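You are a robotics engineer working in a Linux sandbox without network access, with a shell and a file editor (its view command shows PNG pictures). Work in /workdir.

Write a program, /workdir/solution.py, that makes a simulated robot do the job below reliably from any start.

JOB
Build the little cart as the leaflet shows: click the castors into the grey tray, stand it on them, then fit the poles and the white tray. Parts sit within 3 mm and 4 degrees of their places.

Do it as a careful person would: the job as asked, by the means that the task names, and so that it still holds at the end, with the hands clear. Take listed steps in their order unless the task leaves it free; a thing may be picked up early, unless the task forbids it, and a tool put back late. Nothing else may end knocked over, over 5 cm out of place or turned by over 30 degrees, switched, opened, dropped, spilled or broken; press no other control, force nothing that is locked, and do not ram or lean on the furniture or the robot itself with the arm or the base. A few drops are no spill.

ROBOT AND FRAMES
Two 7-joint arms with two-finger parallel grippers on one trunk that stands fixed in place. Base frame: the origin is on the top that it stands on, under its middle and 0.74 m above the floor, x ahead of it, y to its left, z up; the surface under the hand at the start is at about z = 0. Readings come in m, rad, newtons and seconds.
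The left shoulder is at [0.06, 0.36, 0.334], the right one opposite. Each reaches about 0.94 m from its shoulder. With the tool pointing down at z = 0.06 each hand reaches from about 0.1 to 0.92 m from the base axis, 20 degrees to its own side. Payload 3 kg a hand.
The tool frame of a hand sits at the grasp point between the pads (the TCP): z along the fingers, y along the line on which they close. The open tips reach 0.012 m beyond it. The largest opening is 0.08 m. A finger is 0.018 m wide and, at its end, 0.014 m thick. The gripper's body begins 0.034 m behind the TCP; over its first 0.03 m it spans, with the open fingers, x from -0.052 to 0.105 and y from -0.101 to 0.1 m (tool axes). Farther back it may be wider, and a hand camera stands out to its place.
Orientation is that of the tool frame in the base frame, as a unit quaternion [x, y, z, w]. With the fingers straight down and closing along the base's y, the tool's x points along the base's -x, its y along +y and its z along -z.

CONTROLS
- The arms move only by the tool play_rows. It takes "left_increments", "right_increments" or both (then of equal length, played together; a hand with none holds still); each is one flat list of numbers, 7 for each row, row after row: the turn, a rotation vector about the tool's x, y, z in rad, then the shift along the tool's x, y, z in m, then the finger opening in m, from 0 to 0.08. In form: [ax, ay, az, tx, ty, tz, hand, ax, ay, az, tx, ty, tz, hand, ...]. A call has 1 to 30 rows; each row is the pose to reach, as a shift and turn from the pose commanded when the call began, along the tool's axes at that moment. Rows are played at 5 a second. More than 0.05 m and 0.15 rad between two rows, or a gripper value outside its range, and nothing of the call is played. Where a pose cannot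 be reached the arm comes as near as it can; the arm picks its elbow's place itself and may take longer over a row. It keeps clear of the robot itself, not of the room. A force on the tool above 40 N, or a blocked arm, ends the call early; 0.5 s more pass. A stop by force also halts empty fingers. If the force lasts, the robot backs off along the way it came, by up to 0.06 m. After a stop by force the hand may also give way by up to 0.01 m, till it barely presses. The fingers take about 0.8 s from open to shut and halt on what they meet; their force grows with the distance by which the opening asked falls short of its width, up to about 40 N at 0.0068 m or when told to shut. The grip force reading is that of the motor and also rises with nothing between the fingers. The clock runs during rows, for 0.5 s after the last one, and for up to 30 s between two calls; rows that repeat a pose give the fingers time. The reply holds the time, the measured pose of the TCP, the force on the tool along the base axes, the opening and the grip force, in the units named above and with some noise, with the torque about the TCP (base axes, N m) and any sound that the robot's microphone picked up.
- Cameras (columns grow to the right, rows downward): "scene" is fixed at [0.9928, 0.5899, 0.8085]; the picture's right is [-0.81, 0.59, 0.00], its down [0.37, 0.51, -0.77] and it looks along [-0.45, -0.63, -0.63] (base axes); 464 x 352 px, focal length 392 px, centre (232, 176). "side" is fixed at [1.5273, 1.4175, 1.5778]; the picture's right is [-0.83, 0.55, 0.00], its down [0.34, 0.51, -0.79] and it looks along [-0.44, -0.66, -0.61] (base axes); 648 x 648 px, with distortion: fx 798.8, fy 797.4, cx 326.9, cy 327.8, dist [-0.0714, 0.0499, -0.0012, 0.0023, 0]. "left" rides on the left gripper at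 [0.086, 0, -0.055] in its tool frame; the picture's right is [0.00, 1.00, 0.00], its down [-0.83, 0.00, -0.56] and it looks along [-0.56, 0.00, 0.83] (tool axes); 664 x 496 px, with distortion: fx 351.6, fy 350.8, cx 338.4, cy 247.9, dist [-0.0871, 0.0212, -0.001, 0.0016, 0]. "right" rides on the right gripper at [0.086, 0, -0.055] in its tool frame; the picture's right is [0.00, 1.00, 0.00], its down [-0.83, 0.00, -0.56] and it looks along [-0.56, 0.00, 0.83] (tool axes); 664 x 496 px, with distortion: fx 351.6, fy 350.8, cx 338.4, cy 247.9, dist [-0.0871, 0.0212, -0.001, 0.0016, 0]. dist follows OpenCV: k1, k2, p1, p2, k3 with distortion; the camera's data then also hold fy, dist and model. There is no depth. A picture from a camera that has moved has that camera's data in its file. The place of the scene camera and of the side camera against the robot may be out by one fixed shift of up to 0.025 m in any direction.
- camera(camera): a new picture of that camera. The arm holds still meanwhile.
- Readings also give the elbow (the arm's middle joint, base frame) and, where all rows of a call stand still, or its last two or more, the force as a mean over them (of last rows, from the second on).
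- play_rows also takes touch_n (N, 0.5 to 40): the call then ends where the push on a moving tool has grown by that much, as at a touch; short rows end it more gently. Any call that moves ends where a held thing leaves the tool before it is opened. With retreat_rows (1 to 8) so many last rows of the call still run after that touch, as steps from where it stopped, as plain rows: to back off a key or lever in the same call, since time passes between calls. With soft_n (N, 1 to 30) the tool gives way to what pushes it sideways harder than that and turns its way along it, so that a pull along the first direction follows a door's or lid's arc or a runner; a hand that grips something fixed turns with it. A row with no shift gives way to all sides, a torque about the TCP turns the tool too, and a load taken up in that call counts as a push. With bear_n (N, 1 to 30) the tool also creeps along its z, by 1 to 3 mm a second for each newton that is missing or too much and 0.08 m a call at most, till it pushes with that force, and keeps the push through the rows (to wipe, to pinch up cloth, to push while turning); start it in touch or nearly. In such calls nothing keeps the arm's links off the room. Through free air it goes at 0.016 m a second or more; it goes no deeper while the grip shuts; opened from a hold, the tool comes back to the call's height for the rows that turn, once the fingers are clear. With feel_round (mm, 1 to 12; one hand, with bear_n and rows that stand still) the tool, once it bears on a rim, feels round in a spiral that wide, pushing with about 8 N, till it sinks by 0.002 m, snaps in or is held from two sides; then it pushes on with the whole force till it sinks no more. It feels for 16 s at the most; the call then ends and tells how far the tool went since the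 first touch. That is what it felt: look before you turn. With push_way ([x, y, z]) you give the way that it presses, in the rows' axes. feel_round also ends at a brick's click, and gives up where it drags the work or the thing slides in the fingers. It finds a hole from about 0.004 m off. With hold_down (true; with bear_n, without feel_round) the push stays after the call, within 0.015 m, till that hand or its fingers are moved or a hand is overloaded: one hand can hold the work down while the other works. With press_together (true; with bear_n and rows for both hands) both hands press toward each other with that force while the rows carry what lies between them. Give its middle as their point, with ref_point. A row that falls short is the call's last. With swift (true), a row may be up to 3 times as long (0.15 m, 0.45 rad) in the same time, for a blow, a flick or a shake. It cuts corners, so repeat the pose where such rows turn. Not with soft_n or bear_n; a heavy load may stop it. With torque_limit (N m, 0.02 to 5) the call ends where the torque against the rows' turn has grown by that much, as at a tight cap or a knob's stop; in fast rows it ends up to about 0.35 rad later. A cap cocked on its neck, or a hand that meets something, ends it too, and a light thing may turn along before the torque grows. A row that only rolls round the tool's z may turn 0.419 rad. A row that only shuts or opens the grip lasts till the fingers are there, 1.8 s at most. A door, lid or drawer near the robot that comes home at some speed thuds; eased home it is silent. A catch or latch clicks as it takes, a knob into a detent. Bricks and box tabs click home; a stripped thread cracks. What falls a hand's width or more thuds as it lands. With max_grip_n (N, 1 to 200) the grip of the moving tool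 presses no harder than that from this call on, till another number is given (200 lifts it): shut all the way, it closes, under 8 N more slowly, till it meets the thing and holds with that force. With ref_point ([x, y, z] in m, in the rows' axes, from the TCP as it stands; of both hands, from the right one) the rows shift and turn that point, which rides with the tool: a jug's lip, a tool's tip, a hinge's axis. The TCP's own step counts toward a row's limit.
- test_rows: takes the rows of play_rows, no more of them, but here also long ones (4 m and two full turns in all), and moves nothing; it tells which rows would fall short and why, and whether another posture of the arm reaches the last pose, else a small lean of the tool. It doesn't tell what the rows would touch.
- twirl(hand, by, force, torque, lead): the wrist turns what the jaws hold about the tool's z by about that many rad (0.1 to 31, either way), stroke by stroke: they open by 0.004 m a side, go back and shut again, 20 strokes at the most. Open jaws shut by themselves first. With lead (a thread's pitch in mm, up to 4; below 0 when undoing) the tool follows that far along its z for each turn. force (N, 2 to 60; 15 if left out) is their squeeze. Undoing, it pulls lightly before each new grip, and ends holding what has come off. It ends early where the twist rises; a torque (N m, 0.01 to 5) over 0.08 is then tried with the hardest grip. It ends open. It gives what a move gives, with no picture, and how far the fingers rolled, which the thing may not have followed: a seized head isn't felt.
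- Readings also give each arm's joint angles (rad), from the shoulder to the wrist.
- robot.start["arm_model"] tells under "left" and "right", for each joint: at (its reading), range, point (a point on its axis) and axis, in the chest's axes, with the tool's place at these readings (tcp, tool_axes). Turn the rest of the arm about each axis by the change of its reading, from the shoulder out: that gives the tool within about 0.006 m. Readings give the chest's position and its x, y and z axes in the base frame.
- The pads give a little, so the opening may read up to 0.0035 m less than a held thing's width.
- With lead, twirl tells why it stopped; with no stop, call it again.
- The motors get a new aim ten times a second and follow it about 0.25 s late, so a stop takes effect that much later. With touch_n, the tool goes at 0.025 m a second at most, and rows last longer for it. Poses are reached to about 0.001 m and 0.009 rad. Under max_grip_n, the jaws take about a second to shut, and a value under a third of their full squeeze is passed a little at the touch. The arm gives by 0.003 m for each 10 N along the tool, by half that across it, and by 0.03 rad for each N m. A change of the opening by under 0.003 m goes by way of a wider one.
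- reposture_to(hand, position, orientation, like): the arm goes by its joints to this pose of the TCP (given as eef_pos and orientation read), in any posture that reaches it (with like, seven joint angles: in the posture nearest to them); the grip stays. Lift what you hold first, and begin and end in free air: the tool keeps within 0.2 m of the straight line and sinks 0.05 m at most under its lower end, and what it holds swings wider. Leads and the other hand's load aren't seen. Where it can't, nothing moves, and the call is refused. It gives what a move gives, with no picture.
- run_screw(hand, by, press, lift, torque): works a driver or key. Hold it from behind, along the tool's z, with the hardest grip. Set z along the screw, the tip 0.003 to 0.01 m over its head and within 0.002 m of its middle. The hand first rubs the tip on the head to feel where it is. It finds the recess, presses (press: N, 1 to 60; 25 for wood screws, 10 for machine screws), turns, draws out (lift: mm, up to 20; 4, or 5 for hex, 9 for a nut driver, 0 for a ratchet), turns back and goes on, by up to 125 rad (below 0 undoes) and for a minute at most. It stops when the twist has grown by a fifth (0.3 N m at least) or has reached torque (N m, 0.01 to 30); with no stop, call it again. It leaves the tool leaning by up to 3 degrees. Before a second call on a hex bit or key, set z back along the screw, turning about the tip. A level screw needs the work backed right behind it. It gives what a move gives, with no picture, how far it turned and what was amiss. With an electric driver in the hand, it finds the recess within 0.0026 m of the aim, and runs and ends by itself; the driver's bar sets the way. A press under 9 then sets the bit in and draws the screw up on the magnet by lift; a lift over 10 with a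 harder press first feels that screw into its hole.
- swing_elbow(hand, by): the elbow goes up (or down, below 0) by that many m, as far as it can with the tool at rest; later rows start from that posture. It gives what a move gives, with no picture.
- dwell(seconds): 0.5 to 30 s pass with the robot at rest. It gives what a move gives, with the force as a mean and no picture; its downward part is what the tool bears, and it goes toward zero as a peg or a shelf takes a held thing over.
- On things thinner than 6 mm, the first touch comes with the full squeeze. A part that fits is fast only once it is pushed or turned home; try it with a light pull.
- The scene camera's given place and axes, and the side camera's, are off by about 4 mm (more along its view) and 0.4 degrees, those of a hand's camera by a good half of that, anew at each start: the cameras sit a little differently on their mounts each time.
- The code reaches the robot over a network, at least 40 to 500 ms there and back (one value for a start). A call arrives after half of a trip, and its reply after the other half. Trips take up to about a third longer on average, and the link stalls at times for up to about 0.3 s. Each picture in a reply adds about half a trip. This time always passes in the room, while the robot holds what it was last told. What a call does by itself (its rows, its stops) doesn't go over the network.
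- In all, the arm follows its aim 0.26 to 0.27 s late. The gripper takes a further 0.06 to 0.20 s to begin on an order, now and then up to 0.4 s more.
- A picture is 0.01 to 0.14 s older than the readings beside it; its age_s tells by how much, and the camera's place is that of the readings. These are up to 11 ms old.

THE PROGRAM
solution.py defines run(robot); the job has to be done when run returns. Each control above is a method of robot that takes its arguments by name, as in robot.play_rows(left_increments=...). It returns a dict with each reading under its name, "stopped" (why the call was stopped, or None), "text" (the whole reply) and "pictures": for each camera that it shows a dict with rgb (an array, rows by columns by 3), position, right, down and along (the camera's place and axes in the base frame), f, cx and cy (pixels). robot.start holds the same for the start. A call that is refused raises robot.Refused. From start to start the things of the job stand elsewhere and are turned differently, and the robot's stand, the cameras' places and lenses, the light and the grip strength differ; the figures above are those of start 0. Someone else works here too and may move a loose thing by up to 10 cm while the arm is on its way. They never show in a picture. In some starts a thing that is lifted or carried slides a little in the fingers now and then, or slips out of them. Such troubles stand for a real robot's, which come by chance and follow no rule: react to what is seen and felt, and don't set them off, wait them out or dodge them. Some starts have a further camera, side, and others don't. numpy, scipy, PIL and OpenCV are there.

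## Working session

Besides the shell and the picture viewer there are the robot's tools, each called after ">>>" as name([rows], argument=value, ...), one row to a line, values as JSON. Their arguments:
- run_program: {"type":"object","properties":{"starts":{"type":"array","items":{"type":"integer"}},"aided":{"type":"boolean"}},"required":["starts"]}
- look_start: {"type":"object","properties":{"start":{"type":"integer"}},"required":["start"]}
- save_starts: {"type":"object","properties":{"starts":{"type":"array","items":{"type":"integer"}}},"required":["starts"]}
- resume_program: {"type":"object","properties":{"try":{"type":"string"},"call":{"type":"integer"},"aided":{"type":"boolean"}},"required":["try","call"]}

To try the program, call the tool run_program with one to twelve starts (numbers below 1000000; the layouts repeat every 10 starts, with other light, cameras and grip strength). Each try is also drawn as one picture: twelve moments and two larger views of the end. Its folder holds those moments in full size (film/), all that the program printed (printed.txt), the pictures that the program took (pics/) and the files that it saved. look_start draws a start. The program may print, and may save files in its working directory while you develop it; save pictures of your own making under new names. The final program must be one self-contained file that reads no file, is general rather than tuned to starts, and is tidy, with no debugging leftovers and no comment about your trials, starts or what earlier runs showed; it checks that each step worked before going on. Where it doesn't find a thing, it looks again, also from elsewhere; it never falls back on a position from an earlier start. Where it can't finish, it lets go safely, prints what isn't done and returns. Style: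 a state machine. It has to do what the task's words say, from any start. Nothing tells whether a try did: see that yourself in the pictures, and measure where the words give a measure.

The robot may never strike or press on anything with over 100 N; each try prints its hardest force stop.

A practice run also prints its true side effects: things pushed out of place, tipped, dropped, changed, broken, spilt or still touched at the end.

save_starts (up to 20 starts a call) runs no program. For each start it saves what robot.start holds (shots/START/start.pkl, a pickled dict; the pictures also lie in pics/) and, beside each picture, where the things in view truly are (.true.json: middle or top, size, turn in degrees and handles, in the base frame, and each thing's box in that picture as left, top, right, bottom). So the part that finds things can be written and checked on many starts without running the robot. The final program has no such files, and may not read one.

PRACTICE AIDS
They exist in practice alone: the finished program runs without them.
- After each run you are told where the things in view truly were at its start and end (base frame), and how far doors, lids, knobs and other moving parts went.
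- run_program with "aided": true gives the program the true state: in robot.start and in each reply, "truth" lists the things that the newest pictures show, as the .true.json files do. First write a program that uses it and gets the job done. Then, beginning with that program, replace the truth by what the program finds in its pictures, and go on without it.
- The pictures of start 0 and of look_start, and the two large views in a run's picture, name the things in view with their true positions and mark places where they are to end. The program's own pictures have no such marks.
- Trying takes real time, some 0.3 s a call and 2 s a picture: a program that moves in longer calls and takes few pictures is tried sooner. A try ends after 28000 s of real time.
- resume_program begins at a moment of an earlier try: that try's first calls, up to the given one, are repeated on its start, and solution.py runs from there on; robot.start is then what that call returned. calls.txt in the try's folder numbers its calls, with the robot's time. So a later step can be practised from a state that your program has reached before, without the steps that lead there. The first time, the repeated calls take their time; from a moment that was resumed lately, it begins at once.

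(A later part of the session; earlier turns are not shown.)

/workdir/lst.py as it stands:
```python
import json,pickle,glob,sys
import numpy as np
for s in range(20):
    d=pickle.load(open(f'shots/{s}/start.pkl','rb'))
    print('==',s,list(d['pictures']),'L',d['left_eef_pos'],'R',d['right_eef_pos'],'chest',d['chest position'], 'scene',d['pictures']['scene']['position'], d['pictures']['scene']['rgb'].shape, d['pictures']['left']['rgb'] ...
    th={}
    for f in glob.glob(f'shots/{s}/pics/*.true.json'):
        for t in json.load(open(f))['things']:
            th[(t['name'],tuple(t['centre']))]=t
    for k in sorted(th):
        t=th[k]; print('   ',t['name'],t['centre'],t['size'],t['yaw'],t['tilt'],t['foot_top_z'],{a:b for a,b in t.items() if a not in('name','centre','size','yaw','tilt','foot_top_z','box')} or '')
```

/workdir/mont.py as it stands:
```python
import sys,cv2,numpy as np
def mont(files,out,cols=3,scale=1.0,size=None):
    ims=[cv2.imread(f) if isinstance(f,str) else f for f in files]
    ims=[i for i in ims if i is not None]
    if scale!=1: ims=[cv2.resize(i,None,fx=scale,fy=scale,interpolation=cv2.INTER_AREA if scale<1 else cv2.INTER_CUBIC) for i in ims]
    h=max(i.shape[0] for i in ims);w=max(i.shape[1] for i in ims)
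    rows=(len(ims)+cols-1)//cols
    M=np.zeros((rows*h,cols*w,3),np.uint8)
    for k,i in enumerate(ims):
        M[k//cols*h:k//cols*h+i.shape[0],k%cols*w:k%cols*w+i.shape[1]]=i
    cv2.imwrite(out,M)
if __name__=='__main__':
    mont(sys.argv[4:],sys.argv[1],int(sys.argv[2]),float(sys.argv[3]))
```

View /workdir/v/scenes.png

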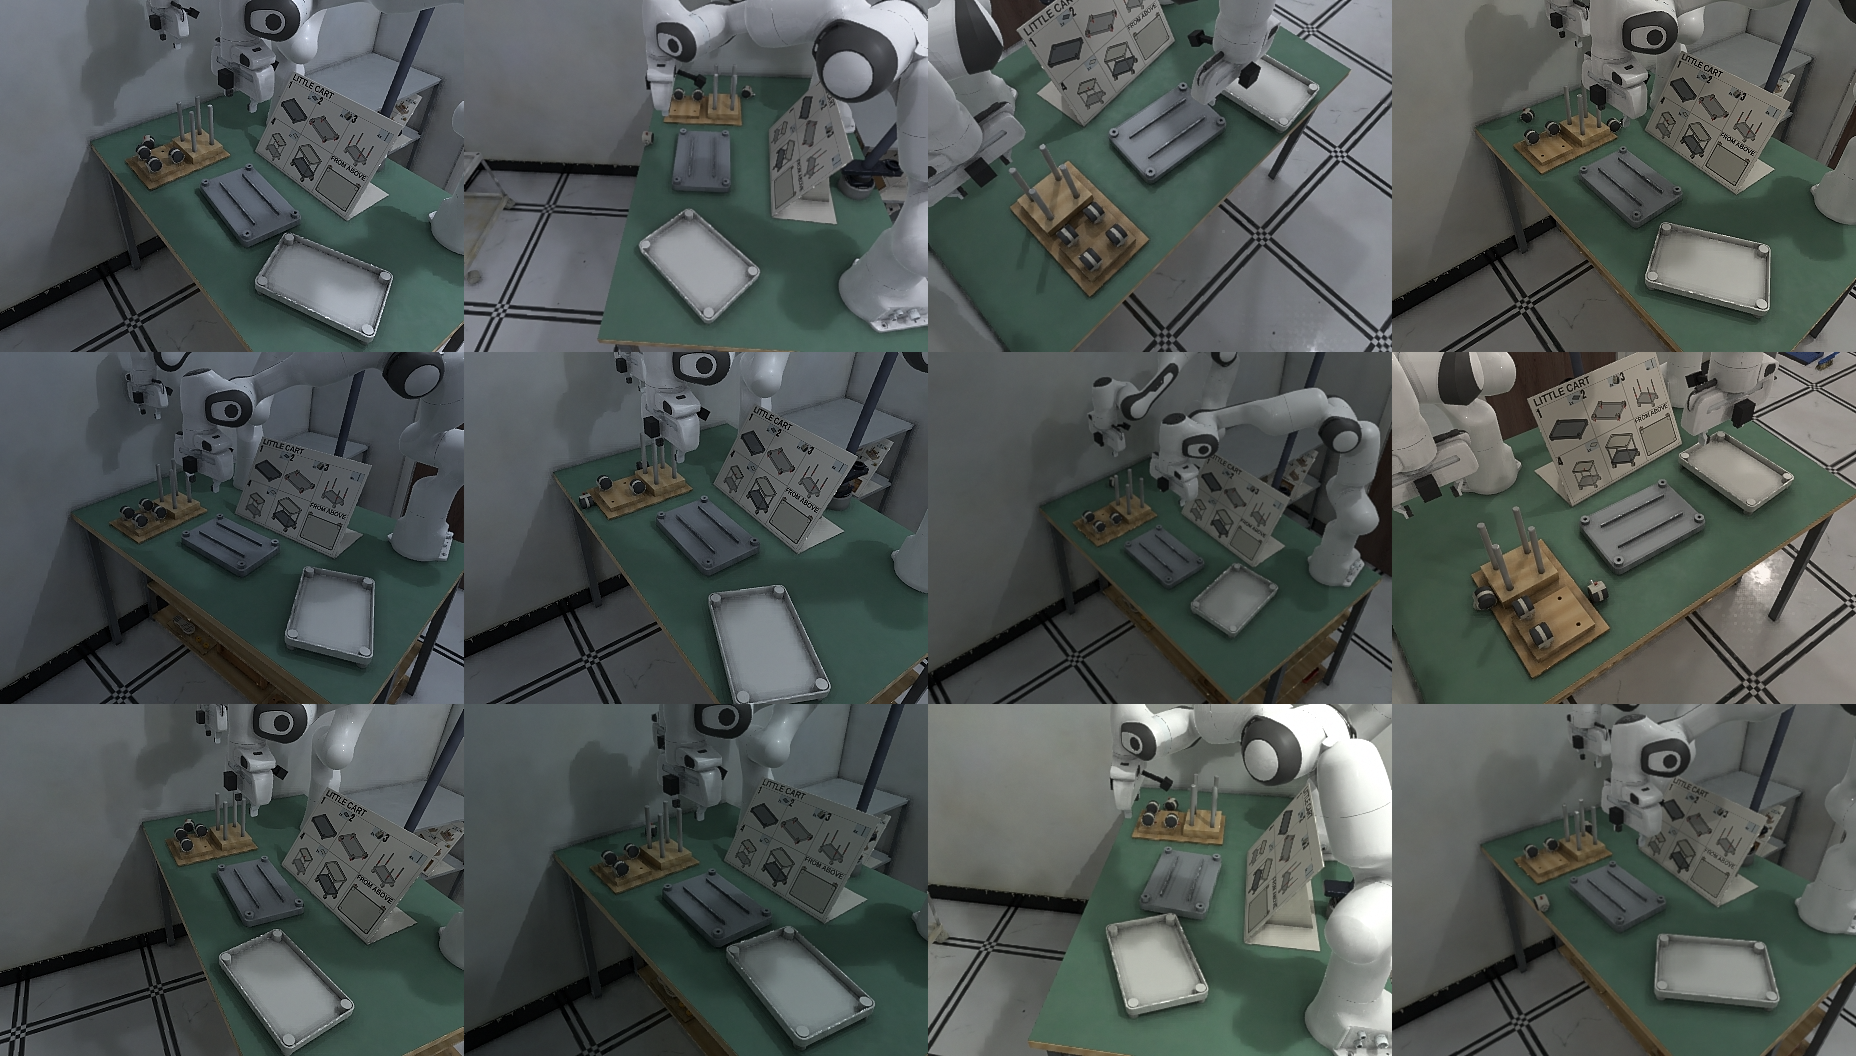

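View /workdir/v/rights.png

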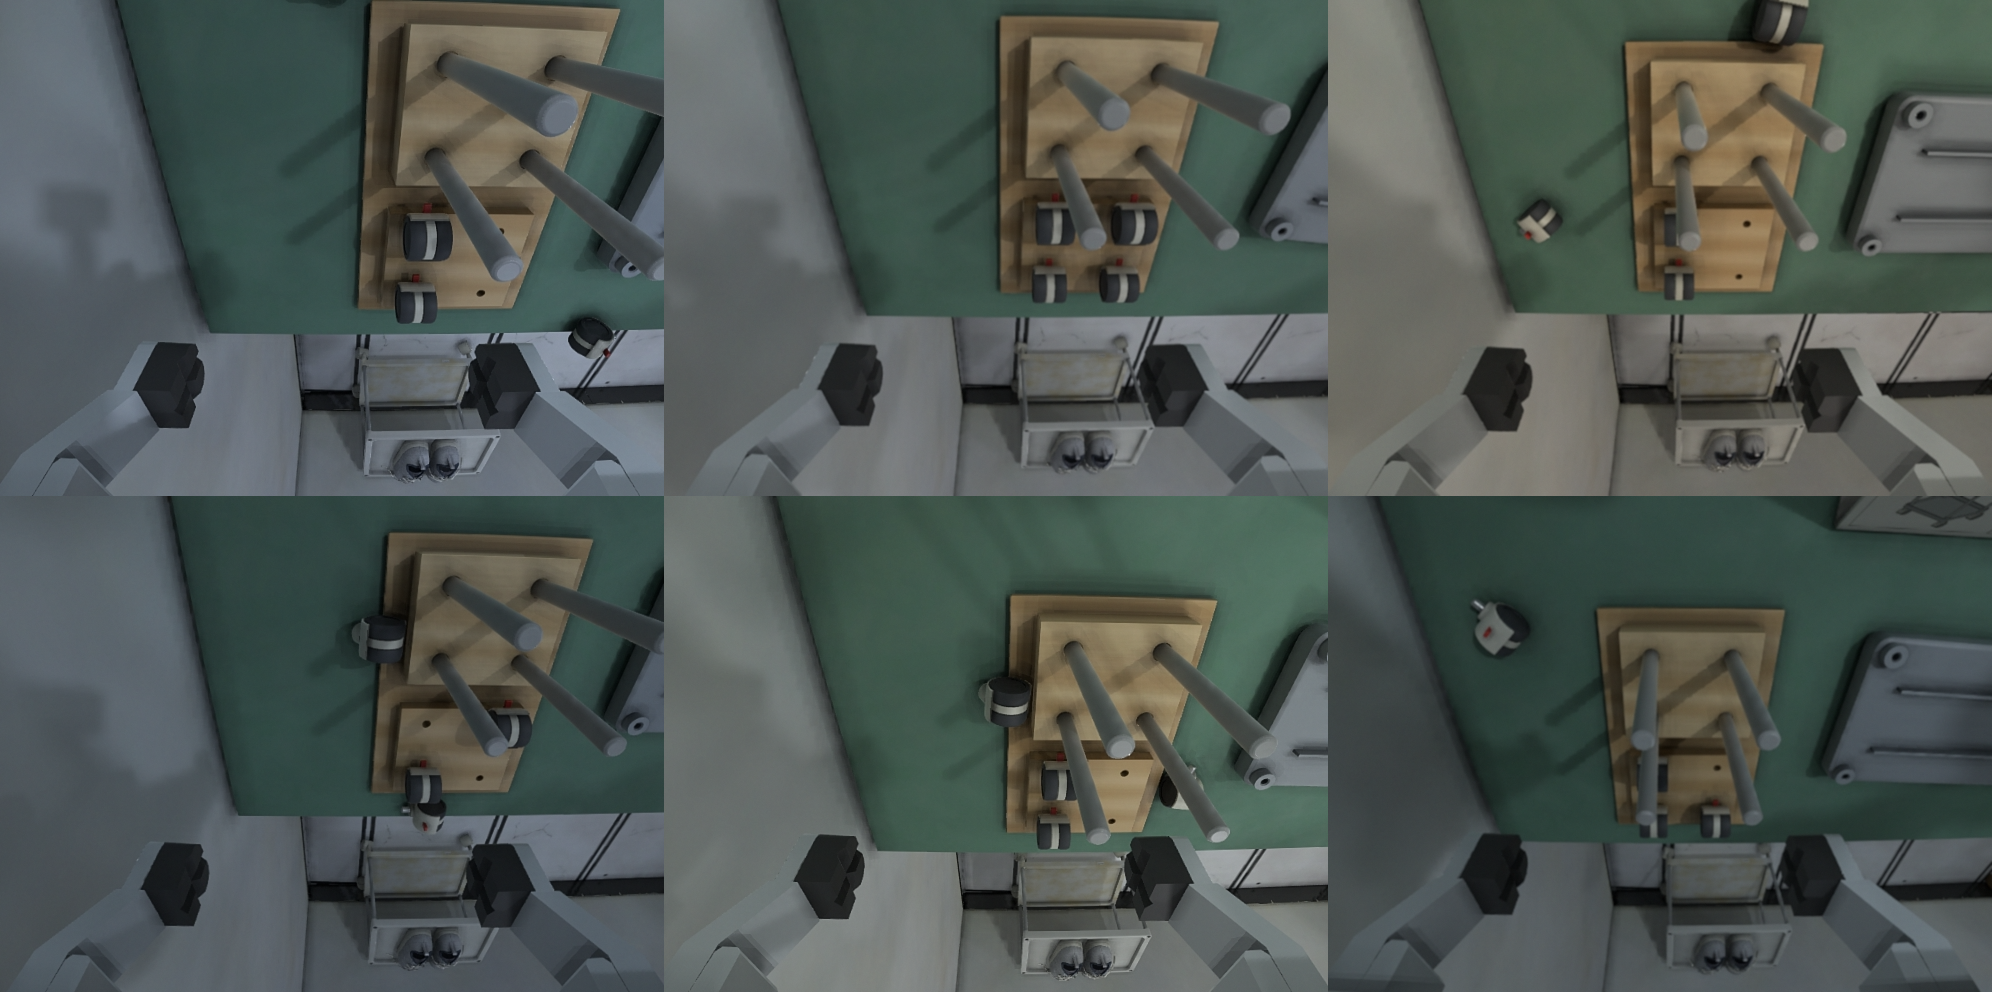

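View /workdir/v/s0.png

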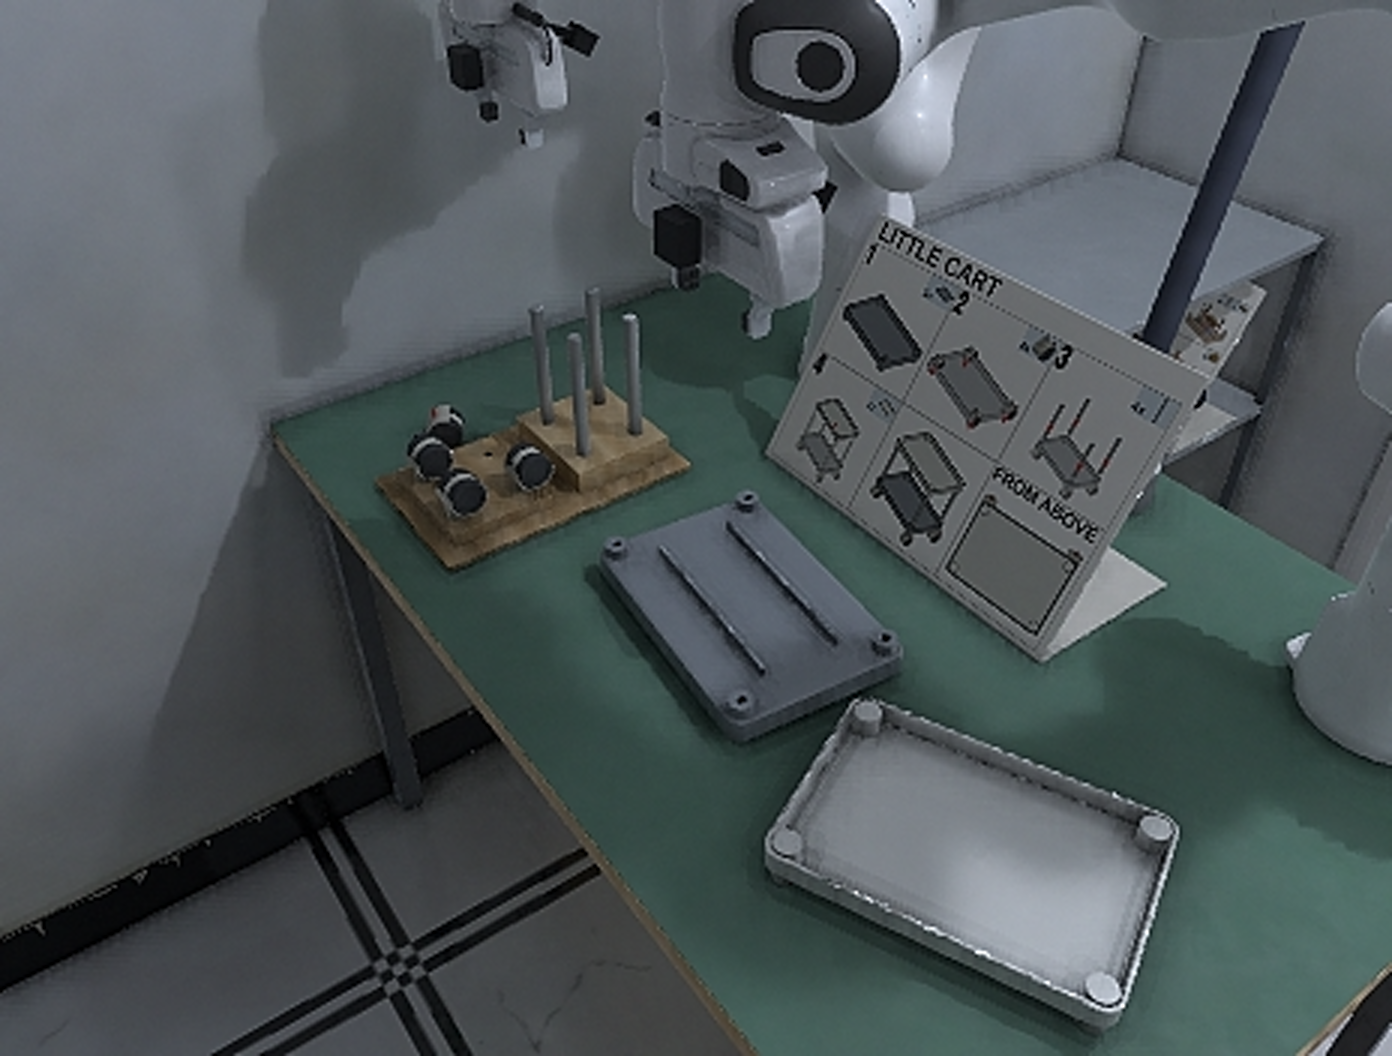

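```bash
cd /workdir
cat > solution.py <<'E'
import numpy as np, pickle, os, sys
from scipy.spatial.transform import Rotation as Rot

def pose_of(rd,h):
    T=np.eye(4); T[:3,:3]=Rot.from_quat(rd[h+'_orientation']).as_matrix(); T[:3,3]=rd[h+'_eef_pos']; return T
def P(p,R):
    T=np.eye(4);T[:3,:3]=R;T[:3,3]=p;return T
DOWN=np.diag([-1.,1,-1])
def Rz(a): return Rot.from_euler('z',a,degrees=True).as_matrix()
def Ry(a): return Rot.from_euler('y',a,degrees=True).as_matrix()
def Rx(a): return Rot.from_euler('x',a,degrees=True).as_matrix()
def run(robot):
    print(os.getcwd(), os.listdir('.'), os.path.exists('/workdir/mont.py'), [a for a in dir(robot) if a[0]!='_'])
    rd=robot.start
    cmd={h:pose_of(rd,h) for h in('left','right')}
    log=[]
    def move(h,T,g=0.08):
        while True:
            T0=cmd[h]; D=np.linalg.inv(T0)@T
            rv=Rot.from_matrix(D[:3,:3]).as_rotvec(); t=D[:3,3]
            n=int(max(np.ceil(np.linalg.norm(rv)/0.14),np.ceil(np.linalg.norm(t)/0.04),1))
            m=min(n,30)
            rows=[]
            for i in range(1,m+1): rows+=list(rv*i/n)+list(t*i/n)+[g]
            r=robot.play_rows(**{h+'_increments':[float(x) for x in rows]})
            cmd[h]=T0@P(t*m/n,Rot.from_rotvec(rv*m/n).as_matrix())
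            if m==n:break
        E=np.linalg.inv(cmd[h])@pose_of(r,h)
        print(h,r['t'],r['stopped'],np.round(E[:3,3]*1000,1),np.round(Rot.from_matrix(E[:3,:3]).as_rotvec(),4),list(r['pictures']))
        return r
    def snap(h):
        r=robot.camera(camera=h); log.append(r)
        T=pose_of(r,h); c=r['pictures'][h]
        print('cam',r['t'],np.round(T[:3,:3].T@(c['position']-T[:3,3]),4),np.round(T[:3,:3].T@c['along'],4),np.round(T[:3,:3].T@c['right'],4))
        return r
    CAM=np.array([0.086,0,-0.055])
    def view(h,target,dist,yaw=0,pitch=0):
        R=Rz(yaw)@Ry(pitch)@DOWN
        al=R@np.array([-0.56,0,0.83])
        return P(np.array(target)-al*dist-R@CAM,R)
    r=move('left',P([0.45,-0.07,0.25],Ry(34)@DOWN)); print(r['text']); print(r.keys())
    r=snap('left'); print(r['text'])
    move('left',view('left',[0.2,-0.07,0.14],0.33,0,80)); snap('left')
    move('left',view('left',[0.2,-0.17,0.14],0.22,0,80)); snap('left')
    move('left',view('left',[0.2,0.05,0.14],0.22,0,80)); snap('left')
    move('left',P([0.5,-0.07,0.25],DOWN))
    move('left',view('left',[0.535,0.03,0.04],0.17,0,0)); snap('left')
    move('left',P([0.5,0.2,0.3],DOWN))
    move('left',view('left',[0.488,0.26,0.02],0.3,0,34)); snap('left')
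    move('left',view('left',[0.52,0.38,0.02],0.17,0,0)); snap('left')
    move('right',P([0.566,-0.56,0.3],DOWN))
    move('right',view('right',[0.566,-0.53,0.02],0.2,0,34)); snap('right')
    move('right',P([0.566,-0.58,0.3],DOWN))
    move('right',P([0.566,-0.58,0.3],Rz(90)@DOWN))
    move('right',view('right',[0.566,-0.53,0.02],0.19,90,0)); snap('right')
    move('right',view('right',[0.615,-0.443,0.05],0.17,90,0)); snap('right')
    move('right',P([0.62,-0.55,0.3],Rz(90)@DOWN))
    pickle.dump(log,open('log.pkl','wb'))
E
```

```text
(no output)
```

>>> run_program(starts=[0], aided=true)

```text
start 0: the program crashed; ended at 2 s after 2 calls; force stops 0; side effects: none; picture: runs/002_start0/film.png
truly, at the start (base frame, m): grey cart tray middle [0.459, -0.073, 0.021], turned 84.0 degrees; cart pole middle [0.465, -0.443, 0.099], turned 0.0 degrees; cart pole middle [0.465, -0.363, 0.099], turned 0.0 degrees; cart pole middle [0.395, -0.443, 0.099], turned 0.0 degrees; cart pole middle [0.395, -0.363, 0.099], turned 0.0 degrees; white cart tray middle [0.488, 0.26, 0.021], turned 114.0 degrees; castor middle [0.615, -0.443, 0.043], turned 90.0 degrees; castor middle [0.615, -0.363, 0.043], turned 90.0 degrees; castor middle [0.566, -0.53, 0.021], turned -118.0 degrees; castor middle [0.535, -0.363, 0.043], turned 90.0 degrees; cart parts board middle [0.51, -0.403, 0.02], turned 90.0 degrees; cart leaflet middle [0.175, -0.068, 0.133], turned 90.0 degrees
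truly, at the end (base frame, m): grey cart tray middle [0.459, -0.073, 0.021], turned 84.0 degrees; cart pole middle [0.465, -0.443, 0.099], turned 0.0 degrees; cart pole middle [0.465, -0.363, 0.099], turned 0.0 degrees; cart pole middle [0.395, -0.443, 0.099], turned 0.0 degrees; cart pole middle [0.395, -0.363, 0.099], turned 0.0 degrees; white cart tray middle [0.488, 0.26, 0.021], turned 114.0 degrees; castor middle [0.615, -0.443, 0.043], turned 90.0 degrees; castor middle [0.615, -0.363, 0.043], turned 90.0 degrees; castor middle [0.566, -0.53, 0.021], turned -118.0 degrees; castor middle [0.535, -0.363, 0.043], turned 90.0 degrees; cart leaflet middle [0.175, -0.068, 0.133], turned 90.0 degrees; cart parts board middle [0.51, -0.403, 0.02], turned 90.0 degrees
/workdir/runs/002_start0 ['.link', 'solution.py', 'printed.txt', 'pics'] True ['Refused', 'start']
left 1.8 None [-0.4 -0.7  1.7] [-0.0006 -0.003   0.0019] []
t: 1.8
left_eef_pos: [0.4494, -0.0707, 0.2484]
left_orientation: [0.001, 0.957, 0.0, -0.291]
left_wrist_force: [-0.6, -0.7, -1.0]
left_torque: [0.03, -0.01, 0.02]
left_grip_width: 0.0804
left_finger_force: 0.1
left_joint angles: [-0.038, 0.654, 0.93, 1.66, -0.065, 1.461, 0.902]
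left_elbow: [0.2941, 0.3029, 0.556]
right_eef_pos: [0.4365, -0.5182, 0.3641]
right_orientation: [0.0, 1.0, 0.0, 0.0]
right_wrist_force: [0.0, 0.0, -0.4]
right_torque: [0.01, -0.01, 0.01]
right_grip_width: 0.08
right_finger_force: 0.1
right_joint angles: [-0.389, -0.452, -0.009, 2.447, -0.003, 1.147, -0.394]
right_elbow: [0.0011, -0.3364, 0.6526]
left joints allow a turn about the tool's z of: [5.061, -1.222]
chest position: [-0.0001, -0.0001, 0.3339]
chest axes: [[1.0, 0.0, 0.0], [0.0, 1.0, 0.0], [0.0, 0.0, 1.0]]
dict_keys(['stopped', 'text', 't', 'left_eef_pos', 'left_orientation', 'left_wrist_force', 'left_torque', 'left_grip_width', 'left_finger_force', 'left_joint angles', 'left_elbow', 'right_eef_pos', 'right_orientation', 'right_wrist_force', 'right_torque', 'right_grip_width', 'right_finger_force', 'right_joint angles', 'right_elbow', "left joints allow a turn about the tool's z of", 'chest position', 'chest axes', 'truth', 'pictures'])
Traceback (most recent call last):
  File "solution.py", line 42, in run
    r=snap('left'); print(r['text'])
  File "solution.py", line 33, in snap
    T=pose_of(r,h); c=r['pictures'][h]
  File "solution.py", line 5, in pose_of
    T=np.eye(4); T[:3,:3]=Rot.from_quat(rd[h+'_orientation']).as_matrix(); T[:3,3]=rd[h+'_eef_pos']; return T
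                                        ~~^^^^^^^^^^^^^^^^^^
KeyError: 'left_orientation'
```

```bash
cd /workdir && python3 - <<'E'
s=open('solution.py').read()
s=s.replace("""        r=robot.camera(camera=h); log.append(r)
        T=pose_of(r,h);""","""        r=robot.camera(camera=h); log.append((last[0],r))
        T=pose_of(last[0],h);""").replace("        return r\n    def snap","        last[0]=r\n        return r\n    def snap").replace("log=[]","log=[];last=[None]").replace("print('cam',r['t'],","print('cam',r.get('t'),").replace("r=snap('left'); print(r['text'])","r=snap('left'); print(r['text'], r.keys())").replace("; print(r['text']); print(r.keys())","; print(r['truth'])")
open('solution.py','w').write(s)
E
```

```text
(no output)
```

>>> run_program(starts=[0], aided=true)

```text
start 0: the program ran to its end; ended at 39 s after 26 calls; force stops 0; side effects: none; picture: runs/003_start0/film.png
truly, at the start (base frame, m): grey cart tray middle [0.459, -0.073, 0.021], turned 84.0 degrees; cart pole middle [0.465, -0.443, 0.099], turned 0.0 degrees; cart pole middle [0.465, -0.363, 0.099], turned 0.0 degrees; cart pole middle [0.395, -0.443, 0.099], turned 0.0 degrees; cart pole middle [0.395, -0.363, 0.099], turned 0.0 degrees; white cart tray middle [0.488, 0.26, 0.021], turned 114.0 degrees; castor middle [0.615, -0.443, 0.043], turned 90.0 degrees; castor middle [0.615, -0.363, 0.043], turned 90.0 degrees; castor middle [0.566, -0.53, 0.021], turned -118.0 degrees; castor middle [0.535, -0.363, 0.043], turned 90.0 degrees; cart parts board middle [0.51, -0.403, 0.02], turned 90.0 degrees; cart leaflet middle [0.175, -0.068, 0.133], turned 90.0 degrees
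truly, at the end (base frame, m): grey cart tray middle [0.459, -0.073, 0.021], turned 84.0 degrees; cart pole middle [0.465, -0.443, 0.099], turned 0.0 degrees; cart pole middle [0.465, -0.363, 0.099], turned 0.0 degrees; cart pole middle [0.395, -0.443, 0.099], turned 0.0 degrees; cart pole middle [0.395, -0.363, 0.099], turned 0.0 degrees; white cart tray middle [0.488, 0.26, 0.021], turned 114.0 degrees; castor middle [0.615, -0.443, 0.043], turned 90.0 degrees; castor middle [0.615, -0.363, 0.043], turned 90.0 degrees; castor middle [0.566, -0.53, 0.021], turned -118.0 degrees; castor middle [0.535, -0.363, 0.043], turned 90.0 degrees; cart parts board middle [0.51, -0.403, 0.02], turned 90.0 degrees; wooden tray middle [0.3, 0.292, -0.245], turned 0.0 degrees
36, 0.041, 0.059], 'yaw': 90.0, 'tilt': 0, 'foot_top_z': [0.013, 0.072]}, {'name': 'castor', 'centre': [0.566, -0.53, 0.021], 'size': [0.036, 0.041, 0.059], 'yaw': -118.0, 'tilt': 93, 'foot_top_z': [-0.002, 0.043]}, {'name': 'castor', 'centre': [0.535, -0.363, 0.043], 'size': [0.036, 0.041, 0.059], 'yaw': 90.0, 'tilt': 0, 'foot_top_z': [0.013, 0.072]}, {'name': 'cart leaflet', 'centre': [0.175, -0.068, 0.133], 'size': [0.42, 0.193, 0.265], 'yaw': 90.0, 'tilt': 0, 'foot_top_z': [0.0, 0.265]}, {'name': 'cart parts board', 'centre': [0.51, -0.403, 0.02], 'size': [0.19, 0.31, 0.039], 'yaw': 90.0, 'tilt': 0, 'foot_top_z': [0.0, 0.039]}]
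cam None [ 0.0852  0.0003 -0.054 ] [-0.5593  0.0018  0.8289] [-8.0e-04  1.0e+00 -2.7e-03]
taken dict_keys(['stopped', 'text', 'taken', 'truth', 'pictures'])
left 4.3 None [ 0.1  0.8 -0.1] [ 0.     -0.0024  0.    ] []
cam None [ 0.0854  0.0001 -0.0539] [-5.595e-01 -8.000e-04  8.287e-01] [-2.7e-03  1.0e+00 -9.0e-04]
left 7.2 None [ 0.1  0.2 -0.8] [0.0002 0.0004 0.0028] []
cam None [ 0.0856  0.0001 -0.0535] [-0.5623  0.001   0.8269] [ 2.e-04  1.e+00 -1.e-03]
left 10.5 None [-1.5 -1.1  1.1] [0.0002 0.0004 0.0028] []
cam None [ 0.0855  0.0001 -0.0539] [-0.5622  0.0014  0.827 ] [ 5.0e-04  1.0e+00 -1.5e-03]
left 13.8 None [-3.7  0.1 -2.7] [0.002 0.002 0.   ] []
left 15.7 None [ 1.4  1.1 -0.1] [-0.     0.     0.002] []
cam None [ 0.0865  0.     -0.0538] [-0.5625  0.001   0.8269] [ 8.e-04  1.e+00 -8.e-04]
left 18.6 None [-2.2 -1.2  1.4] [-0.    -0.002  0.002] []
left 20.6 None [-0.1  0.7 -0.3] [-0.0013 -0.003  -0.0025] []
cam None [ 0.0864  0.0001 -0.054 ] [-0.5615 -0.0014  0.8275] [-2.2e-03  1.0e+00  1.0e-04]
left 22.9 None [-0.1  1.6  1.2] [0.    0.004 0.002] []
cam None [ 0.0864  0.     -0.0541] [-0.5625  0.0015  0.8268] [ 3.0e-04  1.0e+00 -1.7e-03]
right 25.0 None [1.4 0.1 1.7] [-0.002  0.004  0.   ] []
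right 27.1 None [0.7 0.2 0.2] [-0.0012 -0.0005  0.0038] []
cam None [ 0.086  -0.0001 -0.0548] [-5.621e-01 -8.000e-04  8.271e-01] [-5.e-04  1.e+00  6.e-04]
right 29.6 None [ 0.9  2.3 -2.9] [ 0.    -0.002  0.   ] []
right 32.9 None [ 0.4  0.  -0.3] [-0.0014 -0.0014 -0.0057] []
right 34.8 None [-0.7 -1.8 -0.7] [-0.0028  0.     -0.0028] []
cam None [ 0.0857  0.0007 -0.0555] [-0.5623 -0.0022  0.8269] [-2.9e-03  1.0e+00  6.0e-04]
right 36.8 None [ 1.2 -0.1  1.8] [-0.0042  0.0014 -0.    ] []
cam None [ 0.0861  0.0002 -0.0557] [-0.5632 -0.0019  0.8263] [-2.0e-04  1.0e+00  2.2e-03]
right 39.1 None [-0.6  1.  -2.3] [-0.0014 -0.0014 -0.0028] []
```

```bash
cd /workdir && ls runs/003_start0 runs/003_start0/pics runs/003_start0/film; head -5 runs/003_start0/calls.txt | cut -c1-300; cd runs/003_start0/pics; python3 ../../../mont.py ../../../v/a.png 3 1 $(ls *.png | grep -v 000_)
```

```text
runs/003_start0:
calls.txt
film
film.png
log.pkl
pics
printed.txt
solution.py

runs/003_start0/film:
00_0s.png
01_7s.png
02_7s.png
03_14s.png
04_21s.png
05_21s.png
06_27s.png
07_27s.png
08_33s.png
09_39s.png
10_39s.png
11_39s.png

runs/003_start0/pics:
000_left.json
000_left.png
000_right.json
000_right.png
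000_scene.json
000_scene.png
000_side.json
000_side.png
002_left.json
002_left.png
004_left.json
004_left.png
007_left.json
007_left.png
009_left.json
009_left.png
013_left.json
013_left.png
017_left.json
017_left.png
019_left.json
019_left.png
023_right.json
023_right.png
028_right.json
028_right.png
030_right.json
030_right.png
1 1.8 s play_rows
2 2.1 s camera
3 4.3 s play_rows
4 4.6 s camera
5 7.2 s play_rows
```

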